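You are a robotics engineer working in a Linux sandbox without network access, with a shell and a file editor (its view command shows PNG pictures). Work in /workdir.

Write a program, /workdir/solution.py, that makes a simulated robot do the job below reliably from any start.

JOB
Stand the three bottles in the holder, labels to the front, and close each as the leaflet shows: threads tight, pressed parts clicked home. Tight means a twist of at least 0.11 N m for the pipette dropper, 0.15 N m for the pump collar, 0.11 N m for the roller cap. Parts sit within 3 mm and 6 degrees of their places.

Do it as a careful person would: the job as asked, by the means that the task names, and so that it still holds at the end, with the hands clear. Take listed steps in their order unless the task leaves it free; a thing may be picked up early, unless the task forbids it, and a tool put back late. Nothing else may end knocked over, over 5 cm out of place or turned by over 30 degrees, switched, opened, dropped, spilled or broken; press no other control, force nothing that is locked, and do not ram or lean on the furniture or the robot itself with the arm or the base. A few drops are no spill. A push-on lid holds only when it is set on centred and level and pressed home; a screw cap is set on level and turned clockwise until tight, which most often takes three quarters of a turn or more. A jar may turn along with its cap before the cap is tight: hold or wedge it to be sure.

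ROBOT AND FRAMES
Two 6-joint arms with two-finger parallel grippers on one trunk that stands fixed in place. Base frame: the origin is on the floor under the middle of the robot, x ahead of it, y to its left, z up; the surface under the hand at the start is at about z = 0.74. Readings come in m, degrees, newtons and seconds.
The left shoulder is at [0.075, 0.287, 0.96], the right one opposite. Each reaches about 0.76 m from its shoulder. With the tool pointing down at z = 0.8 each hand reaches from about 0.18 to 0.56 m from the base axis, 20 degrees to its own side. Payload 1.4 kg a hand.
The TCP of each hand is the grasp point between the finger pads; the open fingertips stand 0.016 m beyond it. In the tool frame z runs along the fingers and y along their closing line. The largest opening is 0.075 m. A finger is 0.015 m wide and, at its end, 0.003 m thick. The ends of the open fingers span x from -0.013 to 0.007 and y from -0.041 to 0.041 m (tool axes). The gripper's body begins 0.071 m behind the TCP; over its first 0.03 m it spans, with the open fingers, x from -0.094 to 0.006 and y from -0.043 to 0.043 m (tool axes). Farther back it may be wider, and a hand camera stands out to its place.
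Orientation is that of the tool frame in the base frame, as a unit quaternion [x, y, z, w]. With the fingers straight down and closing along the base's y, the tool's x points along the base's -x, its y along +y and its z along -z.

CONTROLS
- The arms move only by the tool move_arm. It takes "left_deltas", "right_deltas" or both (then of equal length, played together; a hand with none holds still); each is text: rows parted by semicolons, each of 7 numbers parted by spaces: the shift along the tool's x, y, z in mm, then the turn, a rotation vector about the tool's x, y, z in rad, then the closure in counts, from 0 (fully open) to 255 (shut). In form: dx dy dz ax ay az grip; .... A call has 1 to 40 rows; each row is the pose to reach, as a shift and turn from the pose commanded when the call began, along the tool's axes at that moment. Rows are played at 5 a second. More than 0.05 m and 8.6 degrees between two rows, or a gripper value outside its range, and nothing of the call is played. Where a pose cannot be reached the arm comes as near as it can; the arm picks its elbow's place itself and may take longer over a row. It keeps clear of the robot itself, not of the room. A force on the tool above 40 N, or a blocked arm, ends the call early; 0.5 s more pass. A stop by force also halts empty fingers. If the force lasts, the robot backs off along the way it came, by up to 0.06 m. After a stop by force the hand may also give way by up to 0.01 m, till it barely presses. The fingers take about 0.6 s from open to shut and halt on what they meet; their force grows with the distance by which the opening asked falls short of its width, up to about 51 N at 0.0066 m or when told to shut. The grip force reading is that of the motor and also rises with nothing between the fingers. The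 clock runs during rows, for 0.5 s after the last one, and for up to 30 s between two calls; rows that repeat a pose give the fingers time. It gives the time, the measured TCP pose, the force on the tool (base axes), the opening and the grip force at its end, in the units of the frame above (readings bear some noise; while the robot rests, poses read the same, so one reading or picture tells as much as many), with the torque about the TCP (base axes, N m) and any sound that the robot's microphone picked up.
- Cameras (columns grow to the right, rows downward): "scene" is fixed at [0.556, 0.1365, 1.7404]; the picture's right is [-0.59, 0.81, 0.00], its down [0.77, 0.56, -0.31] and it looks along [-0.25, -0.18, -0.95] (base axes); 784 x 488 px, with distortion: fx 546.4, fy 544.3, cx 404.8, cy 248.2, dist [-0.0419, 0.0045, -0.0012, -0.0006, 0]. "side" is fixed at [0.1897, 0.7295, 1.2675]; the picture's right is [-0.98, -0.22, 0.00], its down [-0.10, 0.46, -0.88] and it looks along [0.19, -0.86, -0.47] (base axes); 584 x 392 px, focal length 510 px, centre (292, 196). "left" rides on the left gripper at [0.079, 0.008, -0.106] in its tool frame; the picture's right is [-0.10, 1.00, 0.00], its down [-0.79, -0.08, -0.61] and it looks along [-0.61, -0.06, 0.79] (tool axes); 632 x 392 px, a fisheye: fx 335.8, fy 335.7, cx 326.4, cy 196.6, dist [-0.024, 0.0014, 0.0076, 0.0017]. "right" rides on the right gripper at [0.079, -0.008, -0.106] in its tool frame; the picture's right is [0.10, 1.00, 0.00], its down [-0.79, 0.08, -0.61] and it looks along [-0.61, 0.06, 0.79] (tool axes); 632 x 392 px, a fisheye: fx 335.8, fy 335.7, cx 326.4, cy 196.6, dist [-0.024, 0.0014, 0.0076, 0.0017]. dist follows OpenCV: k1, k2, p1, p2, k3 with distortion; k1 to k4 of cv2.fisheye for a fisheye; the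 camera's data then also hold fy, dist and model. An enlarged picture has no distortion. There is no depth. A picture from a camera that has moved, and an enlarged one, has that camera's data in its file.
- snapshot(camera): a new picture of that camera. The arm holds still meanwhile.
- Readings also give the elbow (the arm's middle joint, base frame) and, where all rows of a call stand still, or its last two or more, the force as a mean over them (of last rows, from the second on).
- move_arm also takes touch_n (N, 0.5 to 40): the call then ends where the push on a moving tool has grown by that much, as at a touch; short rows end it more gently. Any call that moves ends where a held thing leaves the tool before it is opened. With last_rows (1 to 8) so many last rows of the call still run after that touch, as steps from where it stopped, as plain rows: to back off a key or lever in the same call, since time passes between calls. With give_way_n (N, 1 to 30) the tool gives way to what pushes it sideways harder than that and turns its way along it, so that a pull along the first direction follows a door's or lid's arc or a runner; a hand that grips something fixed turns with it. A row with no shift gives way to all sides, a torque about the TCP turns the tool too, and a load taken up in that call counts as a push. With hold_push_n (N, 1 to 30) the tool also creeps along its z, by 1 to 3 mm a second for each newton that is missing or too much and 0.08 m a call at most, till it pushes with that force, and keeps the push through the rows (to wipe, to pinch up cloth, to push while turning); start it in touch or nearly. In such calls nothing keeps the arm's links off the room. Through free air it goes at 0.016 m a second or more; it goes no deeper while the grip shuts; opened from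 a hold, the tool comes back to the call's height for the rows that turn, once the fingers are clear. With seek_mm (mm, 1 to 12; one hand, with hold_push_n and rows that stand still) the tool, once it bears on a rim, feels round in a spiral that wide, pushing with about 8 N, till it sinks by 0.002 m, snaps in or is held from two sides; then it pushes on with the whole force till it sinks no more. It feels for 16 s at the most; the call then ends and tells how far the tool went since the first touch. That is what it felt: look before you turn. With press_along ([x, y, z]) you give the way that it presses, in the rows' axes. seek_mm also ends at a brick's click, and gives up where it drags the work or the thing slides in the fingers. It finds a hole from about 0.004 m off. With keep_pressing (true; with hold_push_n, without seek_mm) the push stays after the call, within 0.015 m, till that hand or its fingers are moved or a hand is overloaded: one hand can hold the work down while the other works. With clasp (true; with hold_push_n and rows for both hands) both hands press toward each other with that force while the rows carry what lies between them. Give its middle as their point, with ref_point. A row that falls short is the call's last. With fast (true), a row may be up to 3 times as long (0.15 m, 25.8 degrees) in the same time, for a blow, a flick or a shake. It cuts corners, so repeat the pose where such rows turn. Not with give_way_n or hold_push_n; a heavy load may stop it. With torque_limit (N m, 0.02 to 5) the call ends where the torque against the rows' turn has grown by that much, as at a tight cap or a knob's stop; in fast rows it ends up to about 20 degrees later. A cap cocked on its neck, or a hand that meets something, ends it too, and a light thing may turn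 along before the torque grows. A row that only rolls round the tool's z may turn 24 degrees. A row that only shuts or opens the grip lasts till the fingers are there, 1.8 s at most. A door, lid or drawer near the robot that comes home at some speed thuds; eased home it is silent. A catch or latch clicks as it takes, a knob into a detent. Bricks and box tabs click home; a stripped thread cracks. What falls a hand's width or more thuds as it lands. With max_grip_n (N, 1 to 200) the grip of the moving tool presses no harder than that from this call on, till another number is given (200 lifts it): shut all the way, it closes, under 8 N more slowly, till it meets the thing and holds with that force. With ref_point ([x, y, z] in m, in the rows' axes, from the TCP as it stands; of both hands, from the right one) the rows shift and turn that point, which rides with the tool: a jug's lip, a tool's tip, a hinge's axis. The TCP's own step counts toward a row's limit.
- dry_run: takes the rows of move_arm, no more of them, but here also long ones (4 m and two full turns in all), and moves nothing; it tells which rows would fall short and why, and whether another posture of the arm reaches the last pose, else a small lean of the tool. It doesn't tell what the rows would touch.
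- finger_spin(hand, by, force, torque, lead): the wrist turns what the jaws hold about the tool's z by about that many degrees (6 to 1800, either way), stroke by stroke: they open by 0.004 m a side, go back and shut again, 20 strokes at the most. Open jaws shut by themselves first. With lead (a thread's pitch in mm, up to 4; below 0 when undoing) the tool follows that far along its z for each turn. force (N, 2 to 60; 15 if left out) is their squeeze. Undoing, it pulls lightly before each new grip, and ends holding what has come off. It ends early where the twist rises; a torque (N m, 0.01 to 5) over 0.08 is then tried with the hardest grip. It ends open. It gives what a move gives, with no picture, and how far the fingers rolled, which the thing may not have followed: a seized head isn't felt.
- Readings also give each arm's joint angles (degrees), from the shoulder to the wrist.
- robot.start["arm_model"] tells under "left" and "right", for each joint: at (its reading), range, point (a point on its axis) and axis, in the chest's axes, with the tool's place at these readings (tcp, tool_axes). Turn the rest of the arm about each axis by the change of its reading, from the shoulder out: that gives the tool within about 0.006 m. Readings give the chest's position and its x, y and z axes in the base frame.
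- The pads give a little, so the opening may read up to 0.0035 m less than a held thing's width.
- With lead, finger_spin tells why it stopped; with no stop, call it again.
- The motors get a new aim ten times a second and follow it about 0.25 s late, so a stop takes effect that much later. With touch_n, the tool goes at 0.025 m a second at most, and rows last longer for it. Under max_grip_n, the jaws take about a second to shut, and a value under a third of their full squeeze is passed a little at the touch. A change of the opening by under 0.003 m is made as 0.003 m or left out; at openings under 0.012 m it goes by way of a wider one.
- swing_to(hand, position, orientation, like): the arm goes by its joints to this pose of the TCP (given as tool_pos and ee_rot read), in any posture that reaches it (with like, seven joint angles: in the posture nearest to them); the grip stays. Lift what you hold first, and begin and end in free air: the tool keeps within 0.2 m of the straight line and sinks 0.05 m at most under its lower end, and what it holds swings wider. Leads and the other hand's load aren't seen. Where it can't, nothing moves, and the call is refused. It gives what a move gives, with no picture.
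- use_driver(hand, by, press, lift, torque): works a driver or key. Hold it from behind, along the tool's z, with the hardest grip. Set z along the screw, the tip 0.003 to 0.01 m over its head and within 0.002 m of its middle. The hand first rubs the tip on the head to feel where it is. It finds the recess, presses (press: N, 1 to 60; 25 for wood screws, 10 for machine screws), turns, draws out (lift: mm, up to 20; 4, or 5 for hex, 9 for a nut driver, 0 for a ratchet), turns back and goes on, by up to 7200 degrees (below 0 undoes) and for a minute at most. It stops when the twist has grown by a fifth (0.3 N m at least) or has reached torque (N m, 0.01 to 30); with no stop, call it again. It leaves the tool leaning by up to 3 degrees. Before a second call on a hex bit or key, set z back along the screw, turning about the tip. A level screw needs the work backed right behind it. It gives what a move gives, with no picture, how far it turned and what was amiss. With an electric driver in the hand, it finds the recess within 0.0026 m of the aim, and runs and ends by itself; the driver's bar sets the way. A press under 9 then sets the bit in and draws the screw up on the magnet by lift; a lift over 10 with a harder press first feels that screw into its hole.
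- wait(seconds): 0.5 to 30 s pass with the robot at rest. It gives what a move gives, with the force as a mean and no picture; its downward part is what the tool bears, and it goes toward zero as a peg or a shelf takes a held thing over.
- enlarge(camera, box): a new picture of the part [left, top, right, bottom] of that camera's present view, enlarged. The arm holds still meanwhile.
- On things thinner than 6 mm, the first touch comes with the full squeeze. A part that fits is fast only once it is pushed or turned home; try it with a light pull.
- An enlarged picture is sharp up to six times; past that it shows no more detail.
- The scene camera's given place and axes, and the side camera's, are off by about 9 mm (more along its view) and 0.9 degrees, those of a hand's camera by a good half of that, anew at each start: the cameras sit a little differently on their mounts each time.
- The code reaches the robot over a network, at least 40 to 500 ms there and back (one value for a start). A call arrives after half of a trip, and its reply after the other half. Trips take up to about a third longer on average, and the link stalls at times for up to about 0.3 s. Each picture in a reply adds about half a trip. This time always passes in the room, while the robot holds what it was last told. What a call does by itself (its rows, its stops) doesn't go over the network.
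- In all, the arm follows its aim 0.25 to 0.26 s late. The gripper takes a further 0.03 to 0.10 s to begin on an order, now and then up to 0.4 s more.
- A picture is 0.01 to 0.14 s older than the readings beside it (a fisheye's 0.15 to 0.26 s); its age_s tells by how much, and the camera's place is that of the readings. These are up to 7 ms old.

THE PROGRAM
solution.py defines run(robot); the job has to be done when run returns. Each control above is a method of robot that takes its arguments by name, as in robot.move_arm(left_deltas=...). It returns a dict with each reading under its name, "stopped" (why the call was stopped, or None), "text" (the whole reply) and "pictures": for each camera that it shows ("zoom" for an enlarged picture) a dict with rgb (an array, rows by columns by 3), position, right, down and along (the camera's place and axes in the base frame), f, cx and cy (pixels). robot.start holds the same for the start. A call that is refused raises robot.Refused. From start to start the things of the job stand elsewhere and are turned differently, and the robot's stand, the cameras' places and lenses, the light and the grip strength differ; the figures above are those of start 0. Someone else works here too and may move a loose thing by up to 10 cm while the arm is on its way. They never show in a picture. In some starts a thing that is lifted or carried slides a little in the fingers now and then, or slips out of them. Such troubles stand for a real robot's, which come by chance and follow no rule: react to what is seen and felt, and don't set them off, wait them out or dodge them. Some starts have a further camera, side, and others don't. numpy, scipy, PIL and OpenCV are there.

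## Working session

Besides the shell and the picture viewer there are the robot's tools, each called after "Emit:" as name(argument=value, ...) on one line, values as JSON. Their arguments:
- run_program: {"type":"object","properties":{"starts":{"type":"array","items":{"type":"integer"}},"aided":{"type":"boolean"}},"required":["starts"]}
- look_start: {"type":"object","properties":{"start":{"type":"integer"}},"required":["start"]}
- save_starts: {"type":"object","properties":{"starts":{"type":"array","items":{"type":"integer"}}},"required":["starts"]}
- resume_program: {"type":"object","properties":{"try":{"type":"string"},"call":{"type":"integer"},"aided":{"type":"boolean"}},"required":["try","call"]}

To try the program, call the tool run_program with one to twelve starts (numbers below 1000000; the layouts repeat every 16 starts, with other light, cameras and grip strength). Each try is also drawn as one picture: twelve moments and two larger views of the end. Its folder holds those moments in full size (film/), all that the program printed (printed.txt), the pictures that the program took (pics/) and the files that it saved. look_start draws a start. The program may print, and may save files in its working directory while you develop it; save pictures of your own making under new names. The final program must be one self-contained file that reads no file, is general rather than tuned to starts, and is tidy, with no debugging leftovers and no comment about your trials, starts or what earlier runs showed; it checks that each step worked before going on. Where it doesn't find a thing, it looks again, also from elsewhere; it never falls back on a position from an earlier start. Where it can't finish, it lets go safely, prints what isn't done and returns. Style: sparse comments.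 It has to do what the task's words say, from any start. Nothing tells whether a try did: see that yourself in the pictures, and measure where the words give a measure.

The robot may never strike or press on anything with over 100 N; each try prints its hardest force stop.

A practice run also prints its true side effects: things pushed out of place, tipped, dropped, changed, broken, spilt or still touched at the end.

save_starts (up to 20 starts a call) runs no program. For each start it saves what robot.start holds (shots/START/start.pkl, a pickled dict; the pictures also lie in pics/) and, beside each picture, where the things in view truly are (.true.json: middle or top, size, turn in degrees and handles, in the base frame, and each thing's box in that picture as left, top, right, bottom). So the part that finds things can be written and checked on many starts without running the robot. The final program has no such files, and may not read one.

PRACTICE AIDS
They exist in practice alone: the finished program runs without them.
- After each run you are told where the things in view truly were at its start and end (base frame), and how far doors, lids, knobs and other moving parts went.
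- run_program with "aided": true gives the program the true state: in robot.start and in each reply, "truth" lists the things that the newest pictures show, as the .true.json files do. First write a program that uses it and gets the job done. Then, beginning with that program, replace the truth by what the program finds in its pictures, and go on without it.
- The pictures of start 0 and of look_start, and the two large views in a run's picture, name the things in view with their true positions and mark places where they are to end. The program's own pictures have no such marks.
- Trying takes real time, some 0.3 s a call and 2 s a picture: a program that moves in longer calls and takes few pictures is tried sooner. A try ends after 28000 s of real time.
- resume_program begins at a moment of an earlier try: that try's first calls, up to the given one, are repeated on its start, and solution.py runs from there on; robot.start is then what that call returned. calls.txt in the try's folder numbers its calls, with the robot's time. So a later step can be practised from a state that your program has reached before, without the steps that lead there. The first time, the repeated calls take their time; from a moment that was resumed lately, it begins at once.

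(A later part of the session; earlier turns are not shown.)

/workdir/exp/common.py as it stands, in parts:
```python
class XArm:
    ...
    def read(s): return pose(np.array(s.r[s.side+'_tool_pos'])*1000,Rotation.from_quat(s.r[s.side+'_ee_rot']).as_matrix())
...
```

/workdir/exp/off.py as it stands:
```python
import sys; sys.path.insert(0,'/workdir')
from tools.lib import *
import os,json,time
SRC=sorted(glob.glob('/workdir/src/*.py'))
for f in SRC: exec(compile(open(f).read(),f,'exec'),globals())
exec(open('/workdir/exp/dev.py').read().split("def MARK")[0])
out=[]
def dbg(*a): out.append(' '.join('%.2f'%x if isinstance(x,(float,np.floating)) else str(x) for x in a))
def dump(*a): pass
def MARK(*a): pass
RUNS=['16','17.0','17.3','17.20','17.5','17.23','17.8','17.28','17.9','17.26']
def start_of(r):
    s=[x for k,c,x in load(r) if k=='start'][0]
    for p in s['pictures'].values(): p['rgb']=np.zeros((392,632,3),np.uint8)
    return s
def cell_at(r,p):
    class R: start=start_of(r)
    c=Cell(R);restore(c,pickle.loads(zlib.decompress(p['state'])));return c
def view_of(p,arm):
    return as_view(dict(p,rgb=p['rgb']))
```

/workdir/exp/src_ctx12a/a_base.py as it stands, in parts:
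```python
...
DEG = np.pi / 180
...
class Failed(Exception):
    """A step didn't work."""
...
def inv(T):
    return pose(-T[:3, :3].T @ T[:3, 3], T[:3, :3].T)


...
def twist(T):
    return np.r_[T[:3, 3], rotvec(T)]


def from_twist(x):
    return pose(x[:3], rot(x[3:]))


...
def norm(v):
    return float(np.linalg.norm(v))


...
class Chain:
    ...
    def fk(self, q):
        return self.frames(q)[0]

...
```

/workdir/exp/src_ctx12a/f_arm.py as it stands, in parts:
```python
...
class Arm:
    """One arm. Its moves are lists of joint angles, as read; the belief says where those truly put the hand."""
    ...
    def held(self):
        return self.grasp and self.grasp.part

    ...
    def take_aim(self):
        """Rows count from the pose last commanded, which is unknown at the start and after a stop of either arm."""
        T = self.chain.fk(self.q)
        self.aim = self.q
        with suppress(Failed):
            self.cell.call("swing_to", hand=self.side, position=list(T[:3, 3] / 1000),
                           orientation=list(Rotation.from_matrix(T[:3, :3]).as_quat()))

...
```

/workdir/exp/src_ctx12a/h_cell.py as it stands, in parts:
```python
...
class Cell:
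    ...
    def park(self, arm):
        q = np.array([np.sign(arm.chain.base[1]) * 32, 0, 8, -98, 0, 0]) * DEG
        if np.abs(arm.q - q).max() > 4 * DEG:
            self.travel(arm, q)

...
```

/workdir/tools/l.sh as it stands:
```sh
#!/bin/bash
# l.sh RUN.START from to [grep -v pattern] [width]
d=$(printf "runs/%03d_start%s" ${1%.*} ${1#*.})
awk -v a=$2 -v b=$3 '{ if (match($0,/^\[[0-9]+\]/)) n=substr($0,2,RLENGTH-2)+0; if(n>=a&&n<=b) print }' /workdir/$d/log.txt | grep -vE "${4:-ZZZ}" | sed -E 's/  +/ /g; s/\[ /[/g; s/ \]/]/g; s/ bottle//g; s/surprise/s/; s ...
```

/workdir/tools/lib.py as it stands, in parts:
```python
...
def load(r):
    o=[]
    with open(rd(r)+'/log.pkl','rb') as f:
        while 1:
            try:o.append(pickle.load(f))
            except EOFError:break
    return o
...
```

Emit:
run_program(starts=[37,38,40,59,60,68], aided=true)

```text
start 37: the program ran to its end; ended at 769 s after 332 calls; force stops 0; side effects: none; picture: runs/038_start37/film.png
truly, at the start (base frame, m): capping holder middle [0.441, -0.154, 0.758], turned 21.0 degrees; dropper show bottle middle [0.527, 0.104, 0.781], turned -76.0 degrees; spray show bottle middle [0.439, 0.169, 0.781], turned -76.0 degrees; roller show bottle middle [0.512, 0.187, 0.781], turned -76.0 degrees; spray pump middle [0.492, -0.384, 0.789], turned -88.0 degrees; neck wiper middle [0.422, -0.3, 0.75], turned -88.0 degrees; pipette dropper middle [0.337, -0.38, 0.756], turned 74.0 degrees; pump collar middle [0.426, -0.4, 0.751], turned -88.0 degrees; spray button middle [0.351, -0.353, 0.751], turned -88.0 degrees; spray cover middle [0.374, 0.153, 0.767], turned -76.0 degrees; roller ball middle [0.424, -0.35, 0.755], turned -88.0 degrees; roller cap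 middle [0.415, 0.077, 0.759], turned -76.0 degrees; closure tray middle [0.419, -0.35, 0.774], turned -88.0 degrees; face cloth middle [0.596, 0.366, 0.758], its own corners [[0.694, 0.454, 0.756], [0.505, 0.455, 0.747], [0.496, 0.303, 0.747], [0.694, 0.276, 0.751]], 39% lying open; face cloth tray middle [0.595, 0.365, 0.76], turned -90.0 degrees; show bottle tray middle [0.454, 0.13, 0.745], turned -76.0 degrees
truly, at the end (base frame, m): capping holder middle [0.441, -0.154, 0.758], turned 21.0 degrees; dropper show bottle middle [0.379, -0.174, 0.791], turned 21.0 degrees; spray show bottle middle [0.439, -0.151, 0.791], turned 21.0 degrees; roller show bottle middle [0.499, -0.127, 0.791], turned 20.0 degrees; spray pump middle [0.439, -0.151, 0.81], turned 178.0 degrees; neck wiper middle [0.422, -0.3, 0.75], turned -88.0 degrees; pipette dropper middle [0.337, -0.38, 0.756], turned 75.0 degrees; pump collar middle [0.426, -0.4, 0.751], turned -88.0 degrees; spray button middle [0.351, -0.353, 0.751], turned -88.0 degrees; spray cover middle [0.374, 0.153, 0.767], turned -76.0 degrees; roller ball middle [0.424, -0.35, 0.755], turned -88.0 degrees; roller cap middle [0.415, 0.077, 0.759], turned -76.0 degrees
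[50] dropped brown bottle in row 6
[141] dropped green bottle in row 4
[208] dropped blue bottle in row 7
[293] dropped pump in row 4
not home [] t=769

start 38: the program ran to its end; ended at 837 s after 370 calls; force stops 0; side effects: none; picture: runs/038_start38/film.png
truly, at the start (base frame, m): capping holder middle [0.426, -0.129, 0.758], turned -63.0 degrees; dropper show bottle middle [0.52, 0.117, 0.781], turned -79.0 degrees; spray show bottle middle [0.435, 0.186, 0.781], turned -79.0 degrees; roller show bottle middle [0.509, 0.201, 0.781], turned -79.0 degrees; spray pump middle [0.492, -0.406, 0.789], turned -90.0 degrees; neck wiper middle [0.425, -0.32, 0.751], turned -91.0 degrees; pipette dropper middle [0.379, -0.333, 0.756], turned -56.0 degrees; pump collar middle [0.425, -0.42, 0.751], turned -90.0 degrees; spray button middle [0.352, -0.37, 0.751], turned -90.0 degrees; spray cover middle [0.369, 0.173, 0.767], turned -79.0 degrees; roller ball middle [0.425, -0.37, 0.755], turned -90.0 degrees; roller cap middle [0.407, 0.095, 0.759], turned -79.0 degrees; closure tray middle [0.42, -0.37, 0.774], turned -90.0 degrees; face cloth middle [0.596, 0.366, 0.758], its own corners [[0.694, 0.454, 0.756], [0.505, 0.455, 0.747], [0.496, 0.303, 0.747], [0.694, 0.276, 0.751]], 39% lying open; face cloth tray middle [0.595, 0.365, 0.76], turned -90.0 degrees; show bottle leaflet middle [0.763, -0.216, 0.873], turned -100.0 degrees
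truly, at the end (base frame, m): capping holder middle [0.426, -0.129, 0.758], turned -63.0 degrees; dropper show bottle middle [0.4, -0.07, 0.791], turned -64.0 degrees; spray show bottle middle [0.429, -0.126, 0.791], turned -63.0 degrees; roller show bottle middle [0.458, -0.184, 0.791], turned -62.0 degrees; spray pump middle [0.429, -0.126, 0.81], turned -110.0 degrees; neck wiper middle [0.426, -0.32, 0.75], turned -91.0 degrees; pipette dropper middle [0.379, -0.334, 0.756], turned -56.0 degrees; pump collar middle [0.425, -0.42, 0.751], turned -90.0 degrees; spray button middle [0.352, -0.37, 0.751], turned -90.0 degrees; spray cover middle [0.369, 0.173, 0.767], turned -79.0 degrees; roller ball middle [0.425, -0.37, 0.755], turned -90.0 degrees; roller cap middle [0.409, 0.157, 0.756], turned 54.0 degrees
[49] dropped brown bottle in row 8
[148] dropped green bottle in row 6
[197] dropped blue bottle in row 5
[231] move_arm was refused: row 7 steps farther than a row can; nothing moved
[309] dropped pump in row 4
not home [] t=836

start 40: the program ran to its end; ended at 596 s after 290 calls; force stops 1, the hardest at 40 N; side effects: roller bottle is still touched; picture: runs/038_start40/film.png
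truly, at the start (base frame, m): capping holder middle [0.392, 0.003, 0.758], turned -97.0 degrees; dropper show bottle middle [0.485, 0.188, 0.781], turned -105.0 degrees; spray show bottle middle [0.438, 0.287, 0.781], turned -105.0 degrees; roller show bottle middle [0.511, 0.268, 0.781], turned -105.0 degrees; spray pump middle [0.481, -0.295, 0.789], turned -91.0 degrees; neck wiper middle [0.415, -0.208, 0.75], turned -91.0 degrees; pipette dropper middle [0.483, -0.184, 0.764], turned 162.0 degrees; pump collar middle [0.414, -0.308, 0.751], turned -91.0 degrees; spray button middle [0.342, -0.257, 0.751], turned -91.0 degrees; spray cover middle [0.373, 0.304, 0.767], turned -105.0 degrees; roller ball middle [0.415, -0.258, 0.755], turned -91.0 degrees; roller cap middle [0.373, 0.217, 0.759], turned -105.0 degrees; show bottle tray middle [0.432, 0.245, 0.745], turned -105.0 degrees; closure tray middle [0.41, -0.258, 0.774], turned -91.0 degrees; face cloth middle [0.596, 0.466, 0.758], its own corners [[0.694, 0.554, 0.756], [0.505, 0.555, 0.747], [0.496, 0.403, 0.747], [0.694, 0.376, 0.751]], 39% lying open; face cloth tray middle [0.595, 0.465, 0.76], turned -90.0 degrees
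truly, at the end (base frame, m): capping holder middle [0.392, 0.003, 0.758], turned -97.0 degrees; dropper show bottle middle [0.403, 0.066, 0.791], turned -97.0 degrees; spray show bottle middle [0.395, 0.004, 0.791], turned -97.0 degrees; roller show bottle middle [0.634, 0.173, 0.786], turned 158.0 degrees; spray pump middle [0.481, -0.295, 0.789], turned -91.0 degrees; neck wiper middle [0.415, -0.208, 0.75], turned -91.0 degrees; pipette dropper middle [0.483, -0.184, 0.764], turned 162.0 degrees; pump collar middle [0.414, -0.308, 0.751], turned -91.0 degrees; spray button middle [0.342, -0.257, 0.751], turned -91.0 degrees; spray cover middle [0.373, 0.304, 0.767], turned -105.0 degrees; roller ball middle [0.415, -0.258, 0.755], turned -91.0 degrees; roller cap middle [0.373, 0.217, 0.759], turned -105.0 degrees; show bottle tray middle [0.432, 0.245, 0.745], turned -105.0 degrees; face cloth middle [0.596, 0.466, 0.758], its own corners [[0.694, 0.554, 0.756], [0.505, 0.555, 0.747], [0.496, 0.403, 0.747], [0.694, 0.376, 0.751]], 39% lying open; face cloth tray middle [0.595, 0.465, 0.76], turned -90.0 degrees; show bottle leaflet middle [0.768, -0.129, 0.873], turned -72.0 degrees
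[44] dropped brown bottle in row 8
[83] the left arm was stopped: stopped in row 5 (left hand): the force on the tool passed its limit at 40 N (the readings are from after the stop); the commanded pose is now the measured one
[141] dropped green bottle in row 7
[191] dropped blue bottle in row 6
[215] move_arm was refused: row 8 steps farther than a row can; nothing moved
[221] no arm can take the blue bottle to its place
[228] move_arm was refused: row 20 steps farther than a row can; nothing moved
[235] move_arm was refused: row 20 steps farther than a row can; nothing moved
[242] move_arm was refused: row 20 steps farther than a row can; nothing moved
[249] move_arm was refused: row 20 steps farther than a row can; nothing moved
[256] move_arm was refused: row 20 steps farther than a row can; nothing moved
[263] move_arm was refused: row 20 steps farther than a row can; nothing moved
[270] move_arm was refused: row 20 steps farther than a row can; nothing moved
[277] move_arm was refused: row 20 steps farther than a row can; nothing moved
[284] move_arm was refused: row 20 steps farther than a row can; nothing moved
[290] no arm can take the blue bottle to its place
FAILED work Enough()
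not home ['blue bottle', 'pump'] t=595

start 59: the program ran to its end; ended at 1278 s after 485 calls; force stops 0; side effects: spray cover on the floor; picture: runs/038_start59/film.png
truly, at the start (base frame, m): capping holder middle [0.586, -0.122, 0.758], turned -85.0 degrees; dropper show bottle middle [0.584, 0.105, 0.781], turned -88.0 degrees; spray show bottle middle [0.511, 0.187, 0.781], turned -88.0 degrees; roller show bottle middle [0.586, 0.189, 0.781], turned -88.0 degrees; spray pump middle [0.603, -0.382, 0.789], turned -81.0 degrees; neck wiper middle [0.523, -0.307, 0.75], turned -81.0 degrees; pipette dropper middle [0.461, -0.321, 0.757], turned 155.0 degrees; pump collar middle [0.539, -0.406, 0.751], turned -81.0 degrees; spray button middle [0.459, -0.368, 0.751], turned -81.0 degrees; spray cover middle [0.444, 0.184, 0.767], turned -88.0 degrees; roller ball middle [0.531, -0.357, 0.755], turned -81.0 degrees; roller cap middle [0.469, 0.101, 0.759], turned -88.0 degrees; closure tray middle [0.526, -0.357, 0.774], turned -81.0 degrees; show bottle tray middle [0.518, 0.145, 0.745], turned -88.0 degrees
truly, at the end (base frame, m): capping holder middle [0.586, -0.122, 0.758], turned -85.0 degrees; dropper show bottle middle [0.704, 0.029, 0.757], turned -169.0 degrees; spray show bottle middle [0.59, -0.122, 0.791], turned -84.0 degrees; roller show bottle middle [0.595, -0.186, 0.791], turned -83.0 degrees; spray pump middle [0.662, -0.274, 0.747], turned -77.0 degrees; neck wiper middle [0.523, -0.307, 0.75], turned -81.0 degrees; pipette dropper middle [0.453, -0.336, 0.756], turned -121.0 degrees; pump collar middle [0.539, -0.406, 0.751], turned -81.0 degrees; spray button middle [0.459, -0.368, 0.751], turned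 -81.0 degrees; spray cover middle [0.284, 0.192, 0.017], turned -101.0 degrees; roller ball middle [0.531, -0.357, 0.755], turned -81.0 degrees; roller cap middle [0.469, 0.101, 0.759], turned -88.0 degrees; closure tray middle [0.526, -0.357, 0.774], turned -81.0 degrees; show bottle leaflet middle [0.927, -0.137, 0.873], turned -109.0 degrees; show bottle tray middle [0.518, 0.145, 0.745], turned -88.0 degrees
[57] the brown bottle isn't where it should be
[87] no arm can take the brown bottle to its place
[108] dropped green bottle in row 6
[136] the green bottle isn't where it should be
[177] dropped brown bottle in row 7
[195] the brown bottle isn't where it should be
[206] no arm can take the brown bottle to its place
[213] the green bottle isn't where it should be
[230] the green bottle isn't where it was
[241] the green bottle isn't where it should be
[264] no arm can take the brown bottle to its place
[307] no arm can take the brown bottle to its place
[324] dropped blue bottle in row 8
[383] no arm can take the brown bottle to its place
[415] no arm can take the brown bottle to its place
[485] dropped pump in row 4
FAILED work Enough()
not home ['brown bottle', 'pump'] t=1278

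start 60: the program ran to its end; ended at 903 s after 396 calls; force stops 0; side effects: none; picture: runs/038_start60/film.png
truly, at the start (base frame, m): capping holder middle [0.499, 0.06, 0.758], turned -11.0 degrees; dropper show bottle middle [0.604, 0.236, 0.781], turned -88.0 degrees; spray show bottle middle [0.53, 0.317, 0.781], turned -88.0 degrees; roller show bottle middle [0.605, 0.32, 0.781], turned -88.0 degrees; spray pump middle [0.582, -0.255, 0.789], turned -100.0 degrees; neck wiper middle [0.531, -0.158, 0.75], turned -100.0 degrees; pipette dropper middle [0.524, -0.269, 0.761], turned 15.0 degrees; pump collar middle [0.513, -0.257, 0.751], turned -100.0 degrees; spray button middle [0.45, -0.195, 0.751], turned -100.0 degrees; spray cover middle [0.463, 0.314, 0.767], turned -88.0 degrees; roller ball middle [0.522, -0.208, 0.755], turned -100.0 degrees; roller cap middle [0.489, 0.231, 0.759], turned -88.0 degrees; closure tray middle [0.517, -0.207, 0.774], turned -100.0 degrees; show bottle tray middle [0.537, 0.275, 0.745], turned -88.0 degrees
truly, at the end (base frame, m): capping holder middle [0.499, 0.06, 0.758], turned -11.0 degrees; dropper show bottle middle [0.672, 0.235, 0.763], turned -89.0 degrees; spray show bottle middle [0.499, 0.064, 0.791], turned -12.0 degrees; roller show bottle middle [0.563, 0.051, 0.791], turned -12.0 degrees; spray pump middle [0.499, 0.064, 0.81], turned 169.0 degrees; neck wiper middle [0.531, -0.158, 0.75], turned -100.0 degrees; pipette dropper middle [0.525, -0.269, 0.761], turned 15.0 degrees; pump collar middle [0.513, -0.257, 0.751], turned -100.0 degrees; spray button middle [0.451, -0.195, 0.751], turned -100.0 degrees; spray cover middle [0.463, 0.314, 0.767], turned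 -88.0 degrees; roller ball middle [0.522, -0.208, 0.755], turned -100.0 degrees; roller cap middle [0.489, 0.231, 0.759], turned -88.0 degrees
[49] dropped brown bottle in row 5
[64] no arm can take the brown bottle to its place
[79] dropped green bottle in row 8
[100] dropped blue bottle in row 4
[131] no arm can take the brown bottle to its place
[153] no arm can take the brown bottle to its place
[189] no arm can take the brown bottle to its place
[222] no arm can take the brown bottle to its place
[243] no arm can take the brown bottle to its place
[285] no arm can take the brown bottle to its place
[300] dropped pump in row 6
[336] no arm can take the brown bottle to its place
[363] the fingers don't get round the pump
not home ['brown bottle'] t=903

start 68: the program ran to its end; ended at 762 s after 326 calls; force stops 0; side effects: none; picture: runs/038_start68/film.png
truly, at the start (base frame, m): capping holder middle [0.544, -0.163, 0.758], turned -22.0 degrees; dropper show bottle middle [0.587, 0.021, 0.781], turned -126.0 degrees; spray show bottle middle [0.579, 0.13, 0.781], turned -126.0 degrees; roller show bottle middle [0.64, 0.086, 0.781], turned -126.0 degrees; spray pump middle [0.602, -0.401, 0.789], turned -85.0 degrees; neck wiper middle [0.528, -0.322, 0.75], turned -85.0 degrees; pipette dropper middle [0.487, -0.451, 0.757], turned 82.0 degrees; pump collar middle [0.537, -0.421, 0.751], turned -85.0 degrees; spray button middle [0.46, -0.378, 0.751], turned -85.0 degrees; spray cover middle [0.525, 0.169, 0.767], turned -126.0 degrees; roller ball middle [0.532, -0.371, 0.755], turned -85.0 degrees; roller cap middle [0.494, 0.088, 0.759], turned -126.0 degrees; closure tray middle [0.527, -0.372, 0.774], turned -85.0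 degrees
truly, at the end (base frame, m): capping holder middle [0.544, -0.163, 0.758], turned -22.0 degrees; dropper show bottle middle [0.486, -0.134, 0.791], turned -23.0 degrees; spray show bottle middle [0.545, -0.159, 0.791], turned -22.0 degrees; roller show bottle middle [0.605, -0.183, 0.791], turned -22.0 degrees; spray pump middle [0.545, -0.159, 0.81], turned 53.0 degrees; neck wiper middle [0.528, -0.322, 0.75], turned -85.0 degrees; pipette dropper middle [0.496, -0.452, 0.757], turned -8.0 degrees; pump collar middle [0.537, -0.421, 0.751], turned -85.0 degrees; spray button middle [0.46, -0.378, 0.751], turned -85.0 degrees; spray cover middle [0.525, 0.169, 0.767], turned -126.0 degrees; roller ball middle [0.532, -0.371, 0.755], turned -85.0 degrees; roller cap middle [0.494, 0.088, 0.759], turned -126.0 degrees
[44] dropped brown bottle in row 5
[112] dropped green bottle in row 7
[173] dropped blue bottle in row 6
[262] dropped pump in row 8
not home [] t=761
```

```bash
cd /workdir; sed -n 1,149p src/f_arm.py | grep -v "#D"; bash tools/l.sh 38.40 191 236 "settle|pic |fit |hover|close in|LOOK|NOT SEEN|guesses|rivals" 170 | head -40
```

```text
# ---------------------------------------------------------------- the arms

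# Half the width of each joint's dead band, and each joint's stiffness in N mm per radian.
FRICTION = np.array([0.35, 1.2, 1.0, 0.8, 0.6, 0.65]) * DEG
STIFFNESS = np.array([80.0, 80.0, 80.0, 10.0, 10.0, 10.0]) * 1000
LEAD = np.array([0.35, 1.45, 0.95, 1.0, 0.7, 0.65]) * DEG
SAG = np.array([0, 0.2, 0.2, 0, 0, 0]) * DEG
BOTTLE_WEIGHT = 0.9
SHOULDER_ONLY = np.eye(6)[1]
WRIST, WRIST_AND_SHOULDER, ALL_BUT_ENDS = [3, 4], [1, 3, 4], [1, 2, 3, 4]
WIDEST = 75.0


class Arm:
    """One arm. Its moves are lists of joint angles, as read; the belief says where those truly put the hand."""

    def __init__(self, cell, side, start):
        self.cell, self.side = cell, side
        self.chain = Chain(start["arm_model"][side], np.array(start["chest position"]))
        self.lens = start["pictures"][side]
        self.joints = Joints(cell.belief, self.chain, self.angles(start))
        self.mount = inv(self.chain.fk(self.q)) @ camera_pose(self.lens)
        self.tool = Frame(cell.belief, self.joints, np.eye(4), doubt(0.5, 0.7, 0.3, 0.3))
        self.tool.size = Size(cell.belief, 0.004)
        self.camera = Frame(cell.belief, self.tool, self.mount, doubt(4.5, 6.5, 0.7, 0.7))
        self.width = start[side + "_width"] * 1000
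        self.opening = WIDEST
        self.aim = None
        self.drift = np.zeros(6)
        self.grasp = None
        self.knows_fingers = False

    @property
    def q(self):
        return self.joints.q

    @property
    def held(self):
        return self.grasp and self.grasp.part

    def angles(self, reply):
        """The joint readings, sharpened by the tool's reading."""
        q = self.chain.joints(reply[self.side + "_joint angles"])
        T, J = self.chain.fk(q), self.chain.jacobian(q)
        R = Rotation.from_quat(reply[self.side + "_ee_rot"]).as_matrix()
        off = np.r_[np.array(reply[self.side + "_tool_pos"]) * 1000 - T[:3, 3], rotvec(R @ T[:3, :3].T)]
        JW = J.T / np.repeat([0.07, 0.0008], 3) ** 2
        return q + np.linalg.solve(JW @ J + np.eye(6) / (0.035 * DEG) ** 2, JW @ off)

    def note(self, reply):
        self.joints.moved_to(self.angles(reply))
        self.width = reply[self.side + "_width"] * 1000
        self.force = np.array(reply[self.side + "_force"], float)
        self.torque = np.array(reply[self.side + "_wrist_torque"], float)

    def solve(self, T):
        """The joint readings at which the tool is truly at T."""
        q = self.chain.ik(inv(self.joints.origin()) @ T @ inv(self.tool.local))
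        return None if q is None else q - self.joints.offsets()

    def reach(self, T):
        q = self.solve(T)
        if q is None or self.chain.room(q) < -6 * DEG:
            raise Failed("the %s arm can't reach" % self.side)
        return q

    def tool_at(self, q):
        return self.joints.origin() @ self.chain.fk(q + self.joints.offsets()) @ self.tool.local

    def take_aim(self):
        """Rows count from the pose last commanded, which is unknown at the start and after a stop of either arm."""
        T = self.chain.fk(self.q)
        self.aim = self.q
        with suppress(Failed):
            self.cell.call("swing_to", hand=self.side, position=list(T[:3, 3] / 1000),
                           orientation=list(Rotation.from_matrix(T[:3, :3]).as_quat()))

    def play(self, aims, openings=None, **options):
        """Sends the motors through the aims, a row each, with more rows where a step is too long."""
        if self.aim is None:
            self.take_aim()
        rows, last = [], self.aim
        for q, opening in zip(aims, openings or [self.opening] * len(aims)):
            q = np.clip(q, self.chain.low + 0.2 * DEG, self.chain.high - 0.2 * DEG)
            step = twist(inv(self.chain.fk(last)) @ self.chain.fk(q))
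            n = int(max(norm(step[:3]) / 47, norm(step[3:]) / (8.2 * DEG)) / (3 if options.get("fast") else 1)) + 1
            rows += [(last + (q - last) * (i + 1) / n, opening) for i in range(n)]
            last = q
        for first in range(0, len(rows), 40):
            back, text = inv(self.chain.fk(self.aim)), []
            for q, self.opening in rows[first:first + 40]:
                closure = round(255 * (1 - self.opening / WIDEST))
                text.append("%.3f %.3f %.3f %.6f %.6f %.6f %d" % (*twist(back @ self.chain.fk(q)), closure))
            self.aim = q
            reply = self.cell.call("move_arm", **{self.side + "_deltas": "; ".join(text)}, **options)
            if reply["stopped"] or "out of reach" in reply["text"]:
                for arm in self.cell.arms:
                    arm.aim = None
                raise Failed("the %s arm was stopped: %s" % (self.side, reply["stopped"] or "out of reach"))

    def aim_for(self, q, push=0.0):
        """The aim that holds the joints at q, with what the hand carries, and makes the tool push down so."""
        weight = BOTTLE_WEIGHT if self.held and self.held.name in BOTTLES else 0.0
        return q - SAG + self.chain.jacobian(q)[2] * (weight - push) / STIFFNESS

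    def led(self, path, push=0.0):
        """Aims that run ahead of each moving joint by its friction."""
        at, aim, aims = self.q, self.q, []
        for q in path:
            moves = np.abs(q - at) > 0.15 * DEG
            aim = np.where(moves, q + LEAD * np.sign(q - at), aim)
            at = np.where(moves, q, at)
            aims.append(self.aim_for(aim, push))
        return aims

    def follow(self, path):
        aims, self.drift = self.led(path), np.zeros(6)
        if aims:
            self.play(aims + aims[-1:])

    def settle(self, q, joints):
        """Rocks some joints about q less and less, so that they stop amid their dead bands; the others stay."""
        rocked = np.isin(np.arange(6), joints)
        rocking = rocked * FRICTION * [0, 1, -1, -1, 1, 0]
        sizes = np.linspace(3.2, 1.05, 14) if joints == WRIST else np.linspace(3.8, 1.3, 20)
        middle = self.aim_for(np.where(rocked, q, self.q)) - self.drift
        self.play([middle + size * (-1) ** i * rocking for i, size in enumerate([*sizes, 0, 0])], fast=True)
        self.joints.forget(1.0, np.array([0, 1, 1, 0, 0, 1]), 0.4)
        shaken = rocked if joints == WRIST else np.isin(np.arange(6), ALL_BUT_ENDS)
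        self.drift += 0.5 * np.clip(self.q - q, -0.7 * DEG, 0.7 * DEG) * shaken

    def nudged(self, point, target, free):
        """Joint angles that bring a point of the tool to the target, or to its height, by some joints only."""
        q = self.q.copy()
        for _ in range(4):
            at = apply(self.tool_at(q), point)
            J = np.array([apply(self.tool_at(q + 1e-4 * np.eye(6)[j]), point) - at for j in free]).T / 1e-4
            q[free] += np.linalg.lstsq(J[-len(free):], (target - at)[-len(free):], rcond=0.02)[0]
        return q

    def steps(self, a, b, step):
        """Joint angles evenly between two postures."""
        x = twist(inv(self.chain.fk(a)) @ self.chain.fk(b))
        n = int(max(norm(x[:3]) / step, norm(x[3:]) / (7.5 * DEG)) + 0.9)
        return [a + (b - a) * (i + 1) / n for i in range(n)]

[191] ===== blue t=454 real 549
[194] GLIMPSED blue [628.24 182.46 756.25] [0.37 0.93 0.] <blue b [628 176 740 774] y158 t90>
[197] FOUND blue [628.24 183.3 754.52] [0.37 0.93 0.] <blue b [628 176 740 774] y158 t90>
[197] PLAN direct blue inf here 7.641 there 1.463
[197] PLAN blue 16.230 left h 52 lean 0 spin 180 bank -16 via (array([437.44, 247.36, 743.74]), 100)
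[205] gripped 34.800 from 52.800 rows 5 force 31.800
[206] gripped 34.800 from 34.800 rows 3 force 32.100
[208] ===== held blue t=509 real 617
[209] TROUBLE move_arm was refused: row 8 steps farther than a row can; nothing moved
[215] ===== blue t=517 real 627
[215] PLAN direct blue inf here inf there 1.464
[215] PLAN blue inf left h 52 lean -36 spin 0 bank -30 via None
[215] TROUBLE no arm can take the blue to its place
[221] ===== pump t=525 real 639
[221] PLAN direct pump 0.874 here 0.504 there 0.323
[221] PLAN pump 0.874 right h 6.500 lean 15 spin 270 bank 0 via None
[222] TROUBLE move_arm was refused: row 20 steps farther than a row can; nothing moved
[228] ===== pump t=532 real 647
[228] PLAN direct pump 1.172 here 0.504 there 0.323
[228] PLAN pump 1.172 right h 6.500 lean 22 spin 270 bank 0 via None
[229] TROUBLE move_arm was refused: row 20 steps farther than a row can; nothing moved
[235] ===== pump t=539 real 655
[235] PLAN direct pump 1.234 here 0.504 there 0.323
[235] PLAN pump 1.234 right h 6.500 lean 8 spin 260 bank 0 via None
[236] TROUBLE move_arm was refused: row 20 steps farther than a row can; nothing moved
```

```bash
cd /workdir; sed -n '207,216p' runs/038_start40/calls.txt | cut -c1-200; cat > /tmp/a.py <<'E'
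import sys; sys.path.insert(0,'/workdir')
from tools.lib import *
import numpy as np
np.set_printoptions(precision=0,suppress=True,linewidth=200)
for r,a,b in(('38.40',205,223),('38.38',222,233)):
  for k,c,x in load(r):
    if k=='move' and a<=c<=b: print(c,x[0],len(x[1]),np.degrees(x[1][0]),np.degrees(x[1][-1]),'q',np.degrees(x[2]))
E
python3 /tmp/a.py; sed -n 95,185p src/a_base.py; cat exp/planat.py
```

```text
207 509.3 s move_arm
208 509.7 s enlarge
209 513.0 s wait
210 515.1 s wait
211 517.1 s wait
212 521.3 s wait
213 523.4 s wait
214 525.4 s wait
215 528.2 s wait
216 530.2 s wait
205 left 5 [-15.  65. -35. -48.  -2. -97.] [-15.  65. -35. -48.  -2. -97.] q [-15.  65. -35. -48.  -2. -97.]
206 left 3 [-15.  65. -35. -48.  -2. -97.] [-15.  65. -35. -48.  -2. -97.] q [-15.  65. -35. -48.  -2. -97.]
207 left 3 [-15.  62. -37. -47.  -2. -97.] [-15.  61. -37. -46.  -2. -97.] q [-15.  64. -36. -46.  -2. -97.]
223 left 3 [-14.  30.  31. -98. -18. -27.] [-14.  31.  31. -98. -17. -27.] q [-14.  30.  32. -97. -18. -27.]
224 left 5 [-14.  32.  32. -99. -18. -27.] [-14.  32.  33. -97. -17. -27.] q [-14.  31.  32. -98. -18. -27.]
225 left 3 [-14.  31.  32. -98. -18. -27.] [-14.  31.  32. -98. -18. -27.] q [-13.  31.  32. -98. -18. -27.]
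226 left 5 [-13.  28.  31. -96. -18. -27.] [-13.  24.  30. -90. -18. -27.] q [-14.  25.  31. -91. -18. -27.]
228 left 3 [-14.  25.  30. -91. -18. -27.] [-14.  25.  30. -91. -18. -27.] q [-13.  25.  31. -91. -18. -27.]
229 left 9 [-13.  22.  28. -88. -18. -27.] [-13.  13.  21. -71. -18. -27.] q [-13.  15.  22. -72. -18. -27.]
231 right 3 [-32.  -0.   7. -98.  -1.   1.] [-32.  -0.   7. -98.  -1.   1.] q [-32.  -0.   7. -98.  -1.   1.]
232 left 9 [-14.  18.  16. -67. -16. -27.] [-20.  45.  -6. -46.  -3. -25.] q [-19.  44.  -7. -45.  -4. -26.]
def adjoint(T):
    A = np.zeros((6, 6))
    A[:3, :3] = A[3:, 3:] = T[:3, :3]
    A[:3, 3:] = np.cross(T[:3, 3], T[:3, :3].T).T
    return A


def norm(v):
    return float(np.linalg.norm(v))


def unit(v):
    v = np.asarray(v, float)
    return v / np.maximum(np.linalg.norm(v, axis=-1, keepdims=True), 1e-12)


def wrap(a):
    return (a + np.pi) % (2 * np.pi) - np.pi


def bearing(v):
    return float(np.arctan2(v[1], v[0]))


def tool_pose(p, heading, lean=0.0):
    """Fingers down, the camera looking along heading; lean swings the fingertips that way."""
    return pose(p, rot_z(heading) @ rot([0, -lean, 0]) @ FINGERS_DOWN)


# ---------------------------------------------------------------- kinematics

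class Chain:
    """One arm: base yaw, three pitch joints, wrist yaw and roll, with the same signs for both arms."""

    def __init__(self, model, chest):
        live = [i for i, a in enumerate(model["axis"]) if any(a)]
        self.live = live
        self.zero = np.array([0, 0, 90, 90, 90, 0]) * DEG
        at = np.array(model["at"])[live] * DEG
        self.points = (np.array(model["point"])[live] + chest) * 1000
        self.axes = unit(np.array(model["axis"])[live])
        self.rest = pose((np.array(model["tcp"]) + chest) * 1000, np.array(model["tool_axes"]).T)
        rest, self.points, axes = self.frames(self.zero - at)
        self.rest = pose(rest[:3, 3], FINGERS_DOWN)
        self.sign = np.sign(axes.sum(1))
        self.axes = np.abs(np.round(axes))
        ends = (np.array(model["range"])[live] * DEG - self.zero[:, None]) * self.sign[:, None]
        self.low, self.high = ends.min(1), ends.max(1)
        self.base = self.points[0]

    def joints(self, reading):
        return (np.array(reading)[self.live] * DEG - self.zero) * self.sign

    def frames(self, q):
        T, points, axes = np.eye(4), [], []
        for p, a, angle in zip(self.points, self.axes, q):
            points.append(apply(T, p))
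            axes.append(T[:3, :3] @ a)
            R = rot(a * angle)
            T = T @ pose(p - R @ p, R)
        return T @ self.rest, np.array(points), np.array(axes)

    def fk(self, q):
        return self.frames(q)[0]

    def jacobian(self, q):
        T, points, axes = self.frames(q)
        return np.vstack([np.cross(axes, T[:3, 3] - points).T, axes.T])

    def ik(self, T):
        P = self.points
        wrist0 = np.array([P[5, 0], P[5, 1], P[4, 2]])
        wrist = apply(T @ inv(self.rest), wrist0) - P[0]
        yaw = bearing(wrist)
        R = rot_z(-yaw) @ T[:3, :3] @ FINGERS_DOWN
        pitch, side = np.arctan2(R[0, 2], R[2, 2]), -np.arcsin(np.clip(R[1, 2], -1, 1))
        roll = np.arctan2(R[1, 0], R[1, 1])
        d = rot_z(-yaw) @ wrist + P[0] - rot([0, pitch, 0]) @ (wrist0 - P[3]) - P[1]
        upper, fore = P[2] - P[1], P[3] - P[2]
        a, b = norm(upper), norm(fore)
        c = (d[0] ** 2 + d[2] ** 2 - a * a - b * b) / (2 * a * b)
        if abs(c) > 1:
            return None
        bend = np.arccos(c)
        shoulder = np.arctan2(d[0], d[2]) - np.arctan2(b * np.sin(bend), a + b * c)
        elbow = bend - np.arctan2(fore[0], fore[2])
        return np.array([yaw, shoulder, elbow, pitch - shoulder - elbow, side, roll])

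    def room(self, q):
        """How far the joints are from their ends and the elbow from being stretched."""
        return float(min((q - self.low).min(), (self.high - q).min(), q[2] + 62 * DEG))
exec(open('/workdir/exp/off.py').read())
r,name=sys.argv[1],sys.argv[2]
for call in map(int,sys.argv[3:]):
    m=[x for k,c,x in load(r) if k=='mark' and c==call][-1];c=cell_at(r,dict(state=m[1]));out.clear()
    try: g,spot=plan_leg(c,c.things[name]);print('->',g.part.name,g.arm.side,g.hold.height,round(g.lean/DEG),round(g.bank/DEG),spot is not None)
    except Failed as e: print(e)
    print('\n'.join(l[:130] for l in out))
```

```bash
cd /workdir; cat > /tmp/a.py <<'E'
exec(open('/workdir/exp/off.py').read())
np.set_printoptions(precision=1,suppress=True,linewidth=200)
r='38.40'
m=[x for k,c,x in load(r) if k=='mark' and c==208][-1];c=cell_at(r,dict(state=m[1]))
arm=c.arms[0];print(arm.held and arm.held.name,arm.q/DEG,arm.aim)
def call(name,**a):
    R=np.array([[float(v) for v in row.split()] for row in a['left_deltas'].split(';')])
    T=[np.eye(4)]+[from_twist(x[:6]) for x in R]
    for i in range(len(R)):
        x=twist(inv(T[i])@T[i+1]);print(i+1,'%.1f %.1f'%(norm(x[:3]),norm(x[3:])/DEG),R[i,:3])
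    raise Failed('x')
c.call=call
arm.aim=arm.q
_p=Arm.play
def play(self,aims,o=None,**k):
    print(np.array(aims)[:12]/DEG);_p(self,aims,o,**k)
Arm.play=play
try: c.park(arm)
except Failed: pass
E
python3 /tmp/a.py | head -40;  bash tools/l.sh 38.38 226 233 "settle|pic |fit |hover|close in|LOOK|NOT SEEN|guesses|rivals" 170
```

```text
blue bottle [-14.8  63.5 -35.9 -46.3  -1.9 -97.4] [-0.3  1.1 -0.6 -0.8 -0.  -1.7]
[[-14.8  60.8 -40.8 -41.4  -1.8 -97.5]
 [-14.8  60.  -44.4 -37.1  -1.8 -97.5]
 [-14.8  59.2 -47.9 -32.7  -1.8 -97.5]
 [-14.8  58.4 -51.5 -28.4  -1.8 -97.5]
 [-17.6  16.9  17.  -59.2   0.8 -87.2]
 [-13.4  14.   17.7 -60.9   0.8 -83.1]
 [ -9.9  11.7  17.7 -62.5  -0.8 -79. ]
 [ -6.4   9.2  18.2 -64.1  -1.1 -74.9]
 [ -2.9   6.7  18.5 -65.8  -1.5 -70.7]
 [  0.6   5.   16.1 -67.4  -2.1 -66.4]
 [  4.    3.9  15.  -69.   -2.6 -61.9]
 [  7.3   3.4  13.4 -70.7  -3.2 -57.3]]
1 25.3 1.4 [  1.3  13.7 -21.3]
2 25.3 1.4 [  2.5  26.2 -43.2]
3 22.2 0.0 [  2.6  32.9 -64.4]
4 22.3 0.0 [  2.6  38.2 -86. ]
5 22.4 0.0 [   2.3   42.1 -108. ]
6 26.9 2.2 [  -5.5   22.8 -125.1]
7 35.0 2.2 [ -14.    -7.7 -140. ]
8 43.5 2.2 [ -22.6  -48.7 -151.6]
9 51.5 2.2 [ -31.   -99.  -159.1]
10 18.0 4.5 [ -15.5  -98.4 -168.1]
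11 18.0 4.4 [  -0.1  -98.4 -177.4]
12 28.4 8.1 [  22.   -94.7 -194.9]
13 30.7 8.1 [  46.5  -96.  -213.3]
14 30.8 8.1 [  70.3  -97.9 -232.7]
15 20.6 4.5 [  83.7  -92.6 -247.4]
16 20.8 4.5 [  97.   -88.1 -262.7]
17 30.7 7.9 [ 120.7  -88.4 -282.2]
18 30.2 7.8 [ 144.1  -87.6 -301.3]
19 25.8 7.0 [ 169.4  -89.3 -296.5]
20 29.3 7.7 [ 192.6  -85.4 -314. ]
21 28.7 7.6 [ 215.2  -80.2 -331. ]
22 30.5 8.2 [ 239.6  -77.8 -349. ]
23 26.5 7.6 [ 259.4  -73.2 -366. ]
24 25.8 7.5 [ 278.4  -67.3 -382.5]
25 24.0 7.4 [ 294.7  -64.4 -399.9]
26 40.7 7.7 [ 292.8  -83.2 -435.9]
27 27.9 7.1 [ 297.8  -98.5 -458.7]
[227] left blue [439.42 209.6 763.21] [34.83 84.63 -33.1] <blue b [461 177 744 778] y-81 t90>
[231] ===== blue t=524 real 628
[231] PLAN direct blue 16.238 here 0.176 there 1.658
[231] PLAN blue 9.716 left h 52 lean 8 spin 0 bank 0 via (array([452.04, 118.92, 743.69]), 280)
```

```bash
cd /workdir; python3 - <<'E'
import sys; sys.path.insert(0,'/workdir')
from tools.ed import *
cut('src/f_arm.py','    def play(self, aims','        for first in range(0, len(rows), 40):','''    def split(self, a, b, scale):
        """The way from one aim to the next, in steps that are short enough for a row each."""
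        step = twist(inv(self.chain.fk(a)) @ self.chain.fk(b))
        n = int(max(norm(step[:3]) / 47, norm(step[3:]) / (8.2 * DEG)) / scale) + 1
        stops = np.linspace(a, b, n + 1)
        return [b] if n == 1 else [q for ends in zip(stops, stops[1:]) for q in self.split(*ends, scale)]

    def play(self, aims, openings=None, **options):
        """Sends the motors through the aims."""
        if self.aim is None:
            self.take_aim()
        rows, last = [], self.aim
        for q, opening in zip(aims, openings or [self.opening] * len(aims)):
            q = np.clip(q, self.chain.low + 0.2 * DEG, self.chain.high - 0.2 * DEG)
            rows += [(stop, opening) for stop in self.split(last, q, 3 if options.get("fast") else 1)]
            last = q
''')
E
sed -n '/def play/,/def aim_for/p' src/f_arm.py;  bash tools/l.sh 38.59 40 330 "settle|pic |fit |hover|close in|LOOK|NOT SEEN|guesses|rivals|label|direct|line up|swung|seen|sink|down|turn" 170 | head -70
```

```text
    def play(self, aims, openings=None, **options):
        """Sends the motors through the aims."""
        if self.aim is None:
            self.take_aim()
        rows, last = [], self.aim
        for q, opening in zip(aims, openings or [self.opening] * len(aims)):
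            q = np.clip(q, self.chain.low + 0.2 * DEG, self.chain.high - 0.2 * DEG)
            rows += [(stop, opening) for stop in self.split(last, q, 3 if options.get("fast") else 1)]
            last = q
        for first in range(0, len(rows), 40):
            back, text = inv(self.chain.fk(self.aim)), []
            for q, self.opening in rows[first:first + 40]:
                closure = round(255 * (1 - self.opening / WIDEST))
                text.append("%.3f %.3f %.3f %.6f %.6f %.6f %d" % (*twist(back @ self.chain.fk(q)), closure))
            self.aim = q
            reply = self.cell.call("move_arm", **{self.side + "_deltas": "; ".join(text)}, **options)
            dump('move', (self.side, np.array([r[0] for r in rows[first:first + 40]]), self.q, self.force, self.torque, self.width, options, reply['stopped']))  #D
            if reply["stopped"] or "out of reach" in reply["text"]:
                for arm in self.cell.arms:
                    arm.aim = None
                raise Failed("the %s arm was stopped: %s" % (self.side, reply["stopped"] or "out of reach"))

    def aim_for(self, q, push=0.0):
[41] FOUND cap [476.74 41.52 759.73] [-0.03 0.06 1.] <cap [469 101 744 775] y-88 t0>
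[43] FOUND blue [599.99 124.02 781.43] [-0.03 0.04 1.] <blue b [586 189 744 818] y-88 t0>
[50] FOUND green [521.08 131.14 781.4] [-0.03 0.03 1.] <green [511 187 744 818] y-88 t0>
[50] ===== work t=96 real 145
[50] ===== brown t=96 real 145
[50] PLAN brown 4.618 right h 48 lean 46 spin 90 bank 0 via None
[53] TROUBLE the brown isn't where it should be
[57] ===== brown t=116 real 159
[66] STILL MOVING [-0.02 -0.19 2.27]
[84] FOUND brown [618.89 48.07 784.96] [-0.47 0.05 0.88] <brown [584 105 744 818] y-88 t0>
[84] PLAN brown inf left h 48 lean -9 spin 0 bank 0 via None
[84] TROUBLE no arm can take the brown to its place
[87] ===== green t=220 real 308
[89] PLAN green 5.605 left h 48 lean 15 spin 90 bank 0 via (array([465.11, 88.85, 744.13]), 30)
[100] gripped 34.800 from 58.900 rows 6 force 33.000
[101] gripped 34.800 from 34.800 rows 3 force 32.300
[103] ===== held green t=255 real 340
[104] TEXT ['heard: thud']
[105] TROUBLE dropped green in row 6
[108] ===== green t=265 real 348
[127] FOUND green [524.94 127.93 781.57] [-0.04 0.04 1.] <green [514 178 744 818] y-84 t0>
[129] PLAN green 5.799 right h 48 lean 46 spin 90 bank 0 via None
[132] TROUBLE the green isn't where it should be
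[136] ===== green t=371 real 493
[141] FOUND green [524.02 127.2 781.57] [-0.02 0.03 1.] <green [514 178 744 818] y-84 t0>
[142] FOUND brown [598.26 46.57 781.53] [-0. 0.03 1.] <brown [584 105 744 818] y-88 t0>
[142] PLAN green 6.429 left h 48 lean 15 spin 0 bank 0 via (array([528.06, 81.84, 743.93]), 40)
[150] gripped 34.200 from 59.100 rows 7 force 35.600
[152] ===== held green t=416 real 540
[159] left green [529.69 80.56 744.68] [-2.01 -3.79 -45.31] <green [520 138 744 818] y-43 t0>
[159] ===== brown t=428 real 554
[159] PLAN brown 5.647 left h 48 lean 46 spin 90 bank 0 via None
[170] gripped 33.800 from 59.100 rows 7 force 35.200
[172] ===== held brown t=458 real 581
[173] TEXT ['heard: thud']
[174] TROUBLE dropped brown in row 7
[177] ===== brown t=469 real 588
[181] GLIMPSED brown [698.67 -14.16 750.37] [0.99 0.16 -0.01] <brown [704 29 740 774] y-169 t90>
[184] GLIMPSED brown [703.76 25.91 757.07] [0.98 0.18 -0.01] <brown [704 29 740 774] y-169 t90>
[188] FOUND brown [698.27 29.34 760.57] [0.98 0.2 0.01] <brown [704 29 740 774] y-169 t90>
[188] PLAN brown 38.640 left h 52 lean 40 spin 0 bank -30 via (array([475., -150., 740.]), 270)
[191] TROUBLE the brown isn't where it should be
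[195] ===== brown t=539 real 674
[198] GLIMPSED brown [719.16 -22.9 772.25] [0.98 0.2 0.03] <brown [704 29 740 774] y-169 t90>
[203] FOUND brown [709.68 -24.66 767.45] [0.99 0.15 0.05] <brown [704 29 740 774] y-169 t90>
[203] PLAN brown inf left h 52 lean -36 spin 0 bank -30 via None
[203] TROUBLE no arm can take the brown to its place
[206] ===== green t=582 real 731
[206] PLAN green 2.396 right h 48 lean 34 spin 90 bank 0 via None
[209] TROUBLE the green isn't where it should be
[213] ===== green t=599 real 742
[223] FOUND green [529.43 93.6 781.77] [-0.02 0.03 1.] <green [520 138 744 818] y-43 t0>
[226] TROUBLE the green isn't where it was
[230] ===== green t=662 real 815
[234] FOUND green [530.49 91.9 781.82] [-0.03 0.04 1.] <green [520 138 744 818] y-43 t0>
[234] PLAN green 2.731 right h 48 lean 40 spin 90 bank 0 via None
[237] TROUBLE the green isn't where it should be
[241] ===== green t=702 real 857
[245] FOUND green [528.85 93.57 781.77] [-0.03 0.04 1.] <green [520 138 744 818] y-43 t0>
[245] PLAN green 4.970 left h 48 lean 15 spin 0 bank 0 via (array([433.94, 87.59, 744.38]), 10)
[251] gripped 34.000 from 59.400 rows 7 force 35.600
[253] ===== held green t=741 real 900
[260] left green [439.94 82.27 743.59] [-2.45 -2.42 -34.] <green [435 129 744 818] y-33 t0>
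[260] ===== brown t=753 real 914
[260] PLAN brown inf left h 52 lean -36 spin 0 bank -30 via None
[260] TROUBLE no arm can take the brown to its place
[264] ===== green t=762 real 921
[264] PLAN green 0.842 right h 48 lean 22 spin 90 bank 0 via None
[280] gripped 33.800 from 58.900 rows 6 force 35.700
[282] ===== held green t=803 real 956
```

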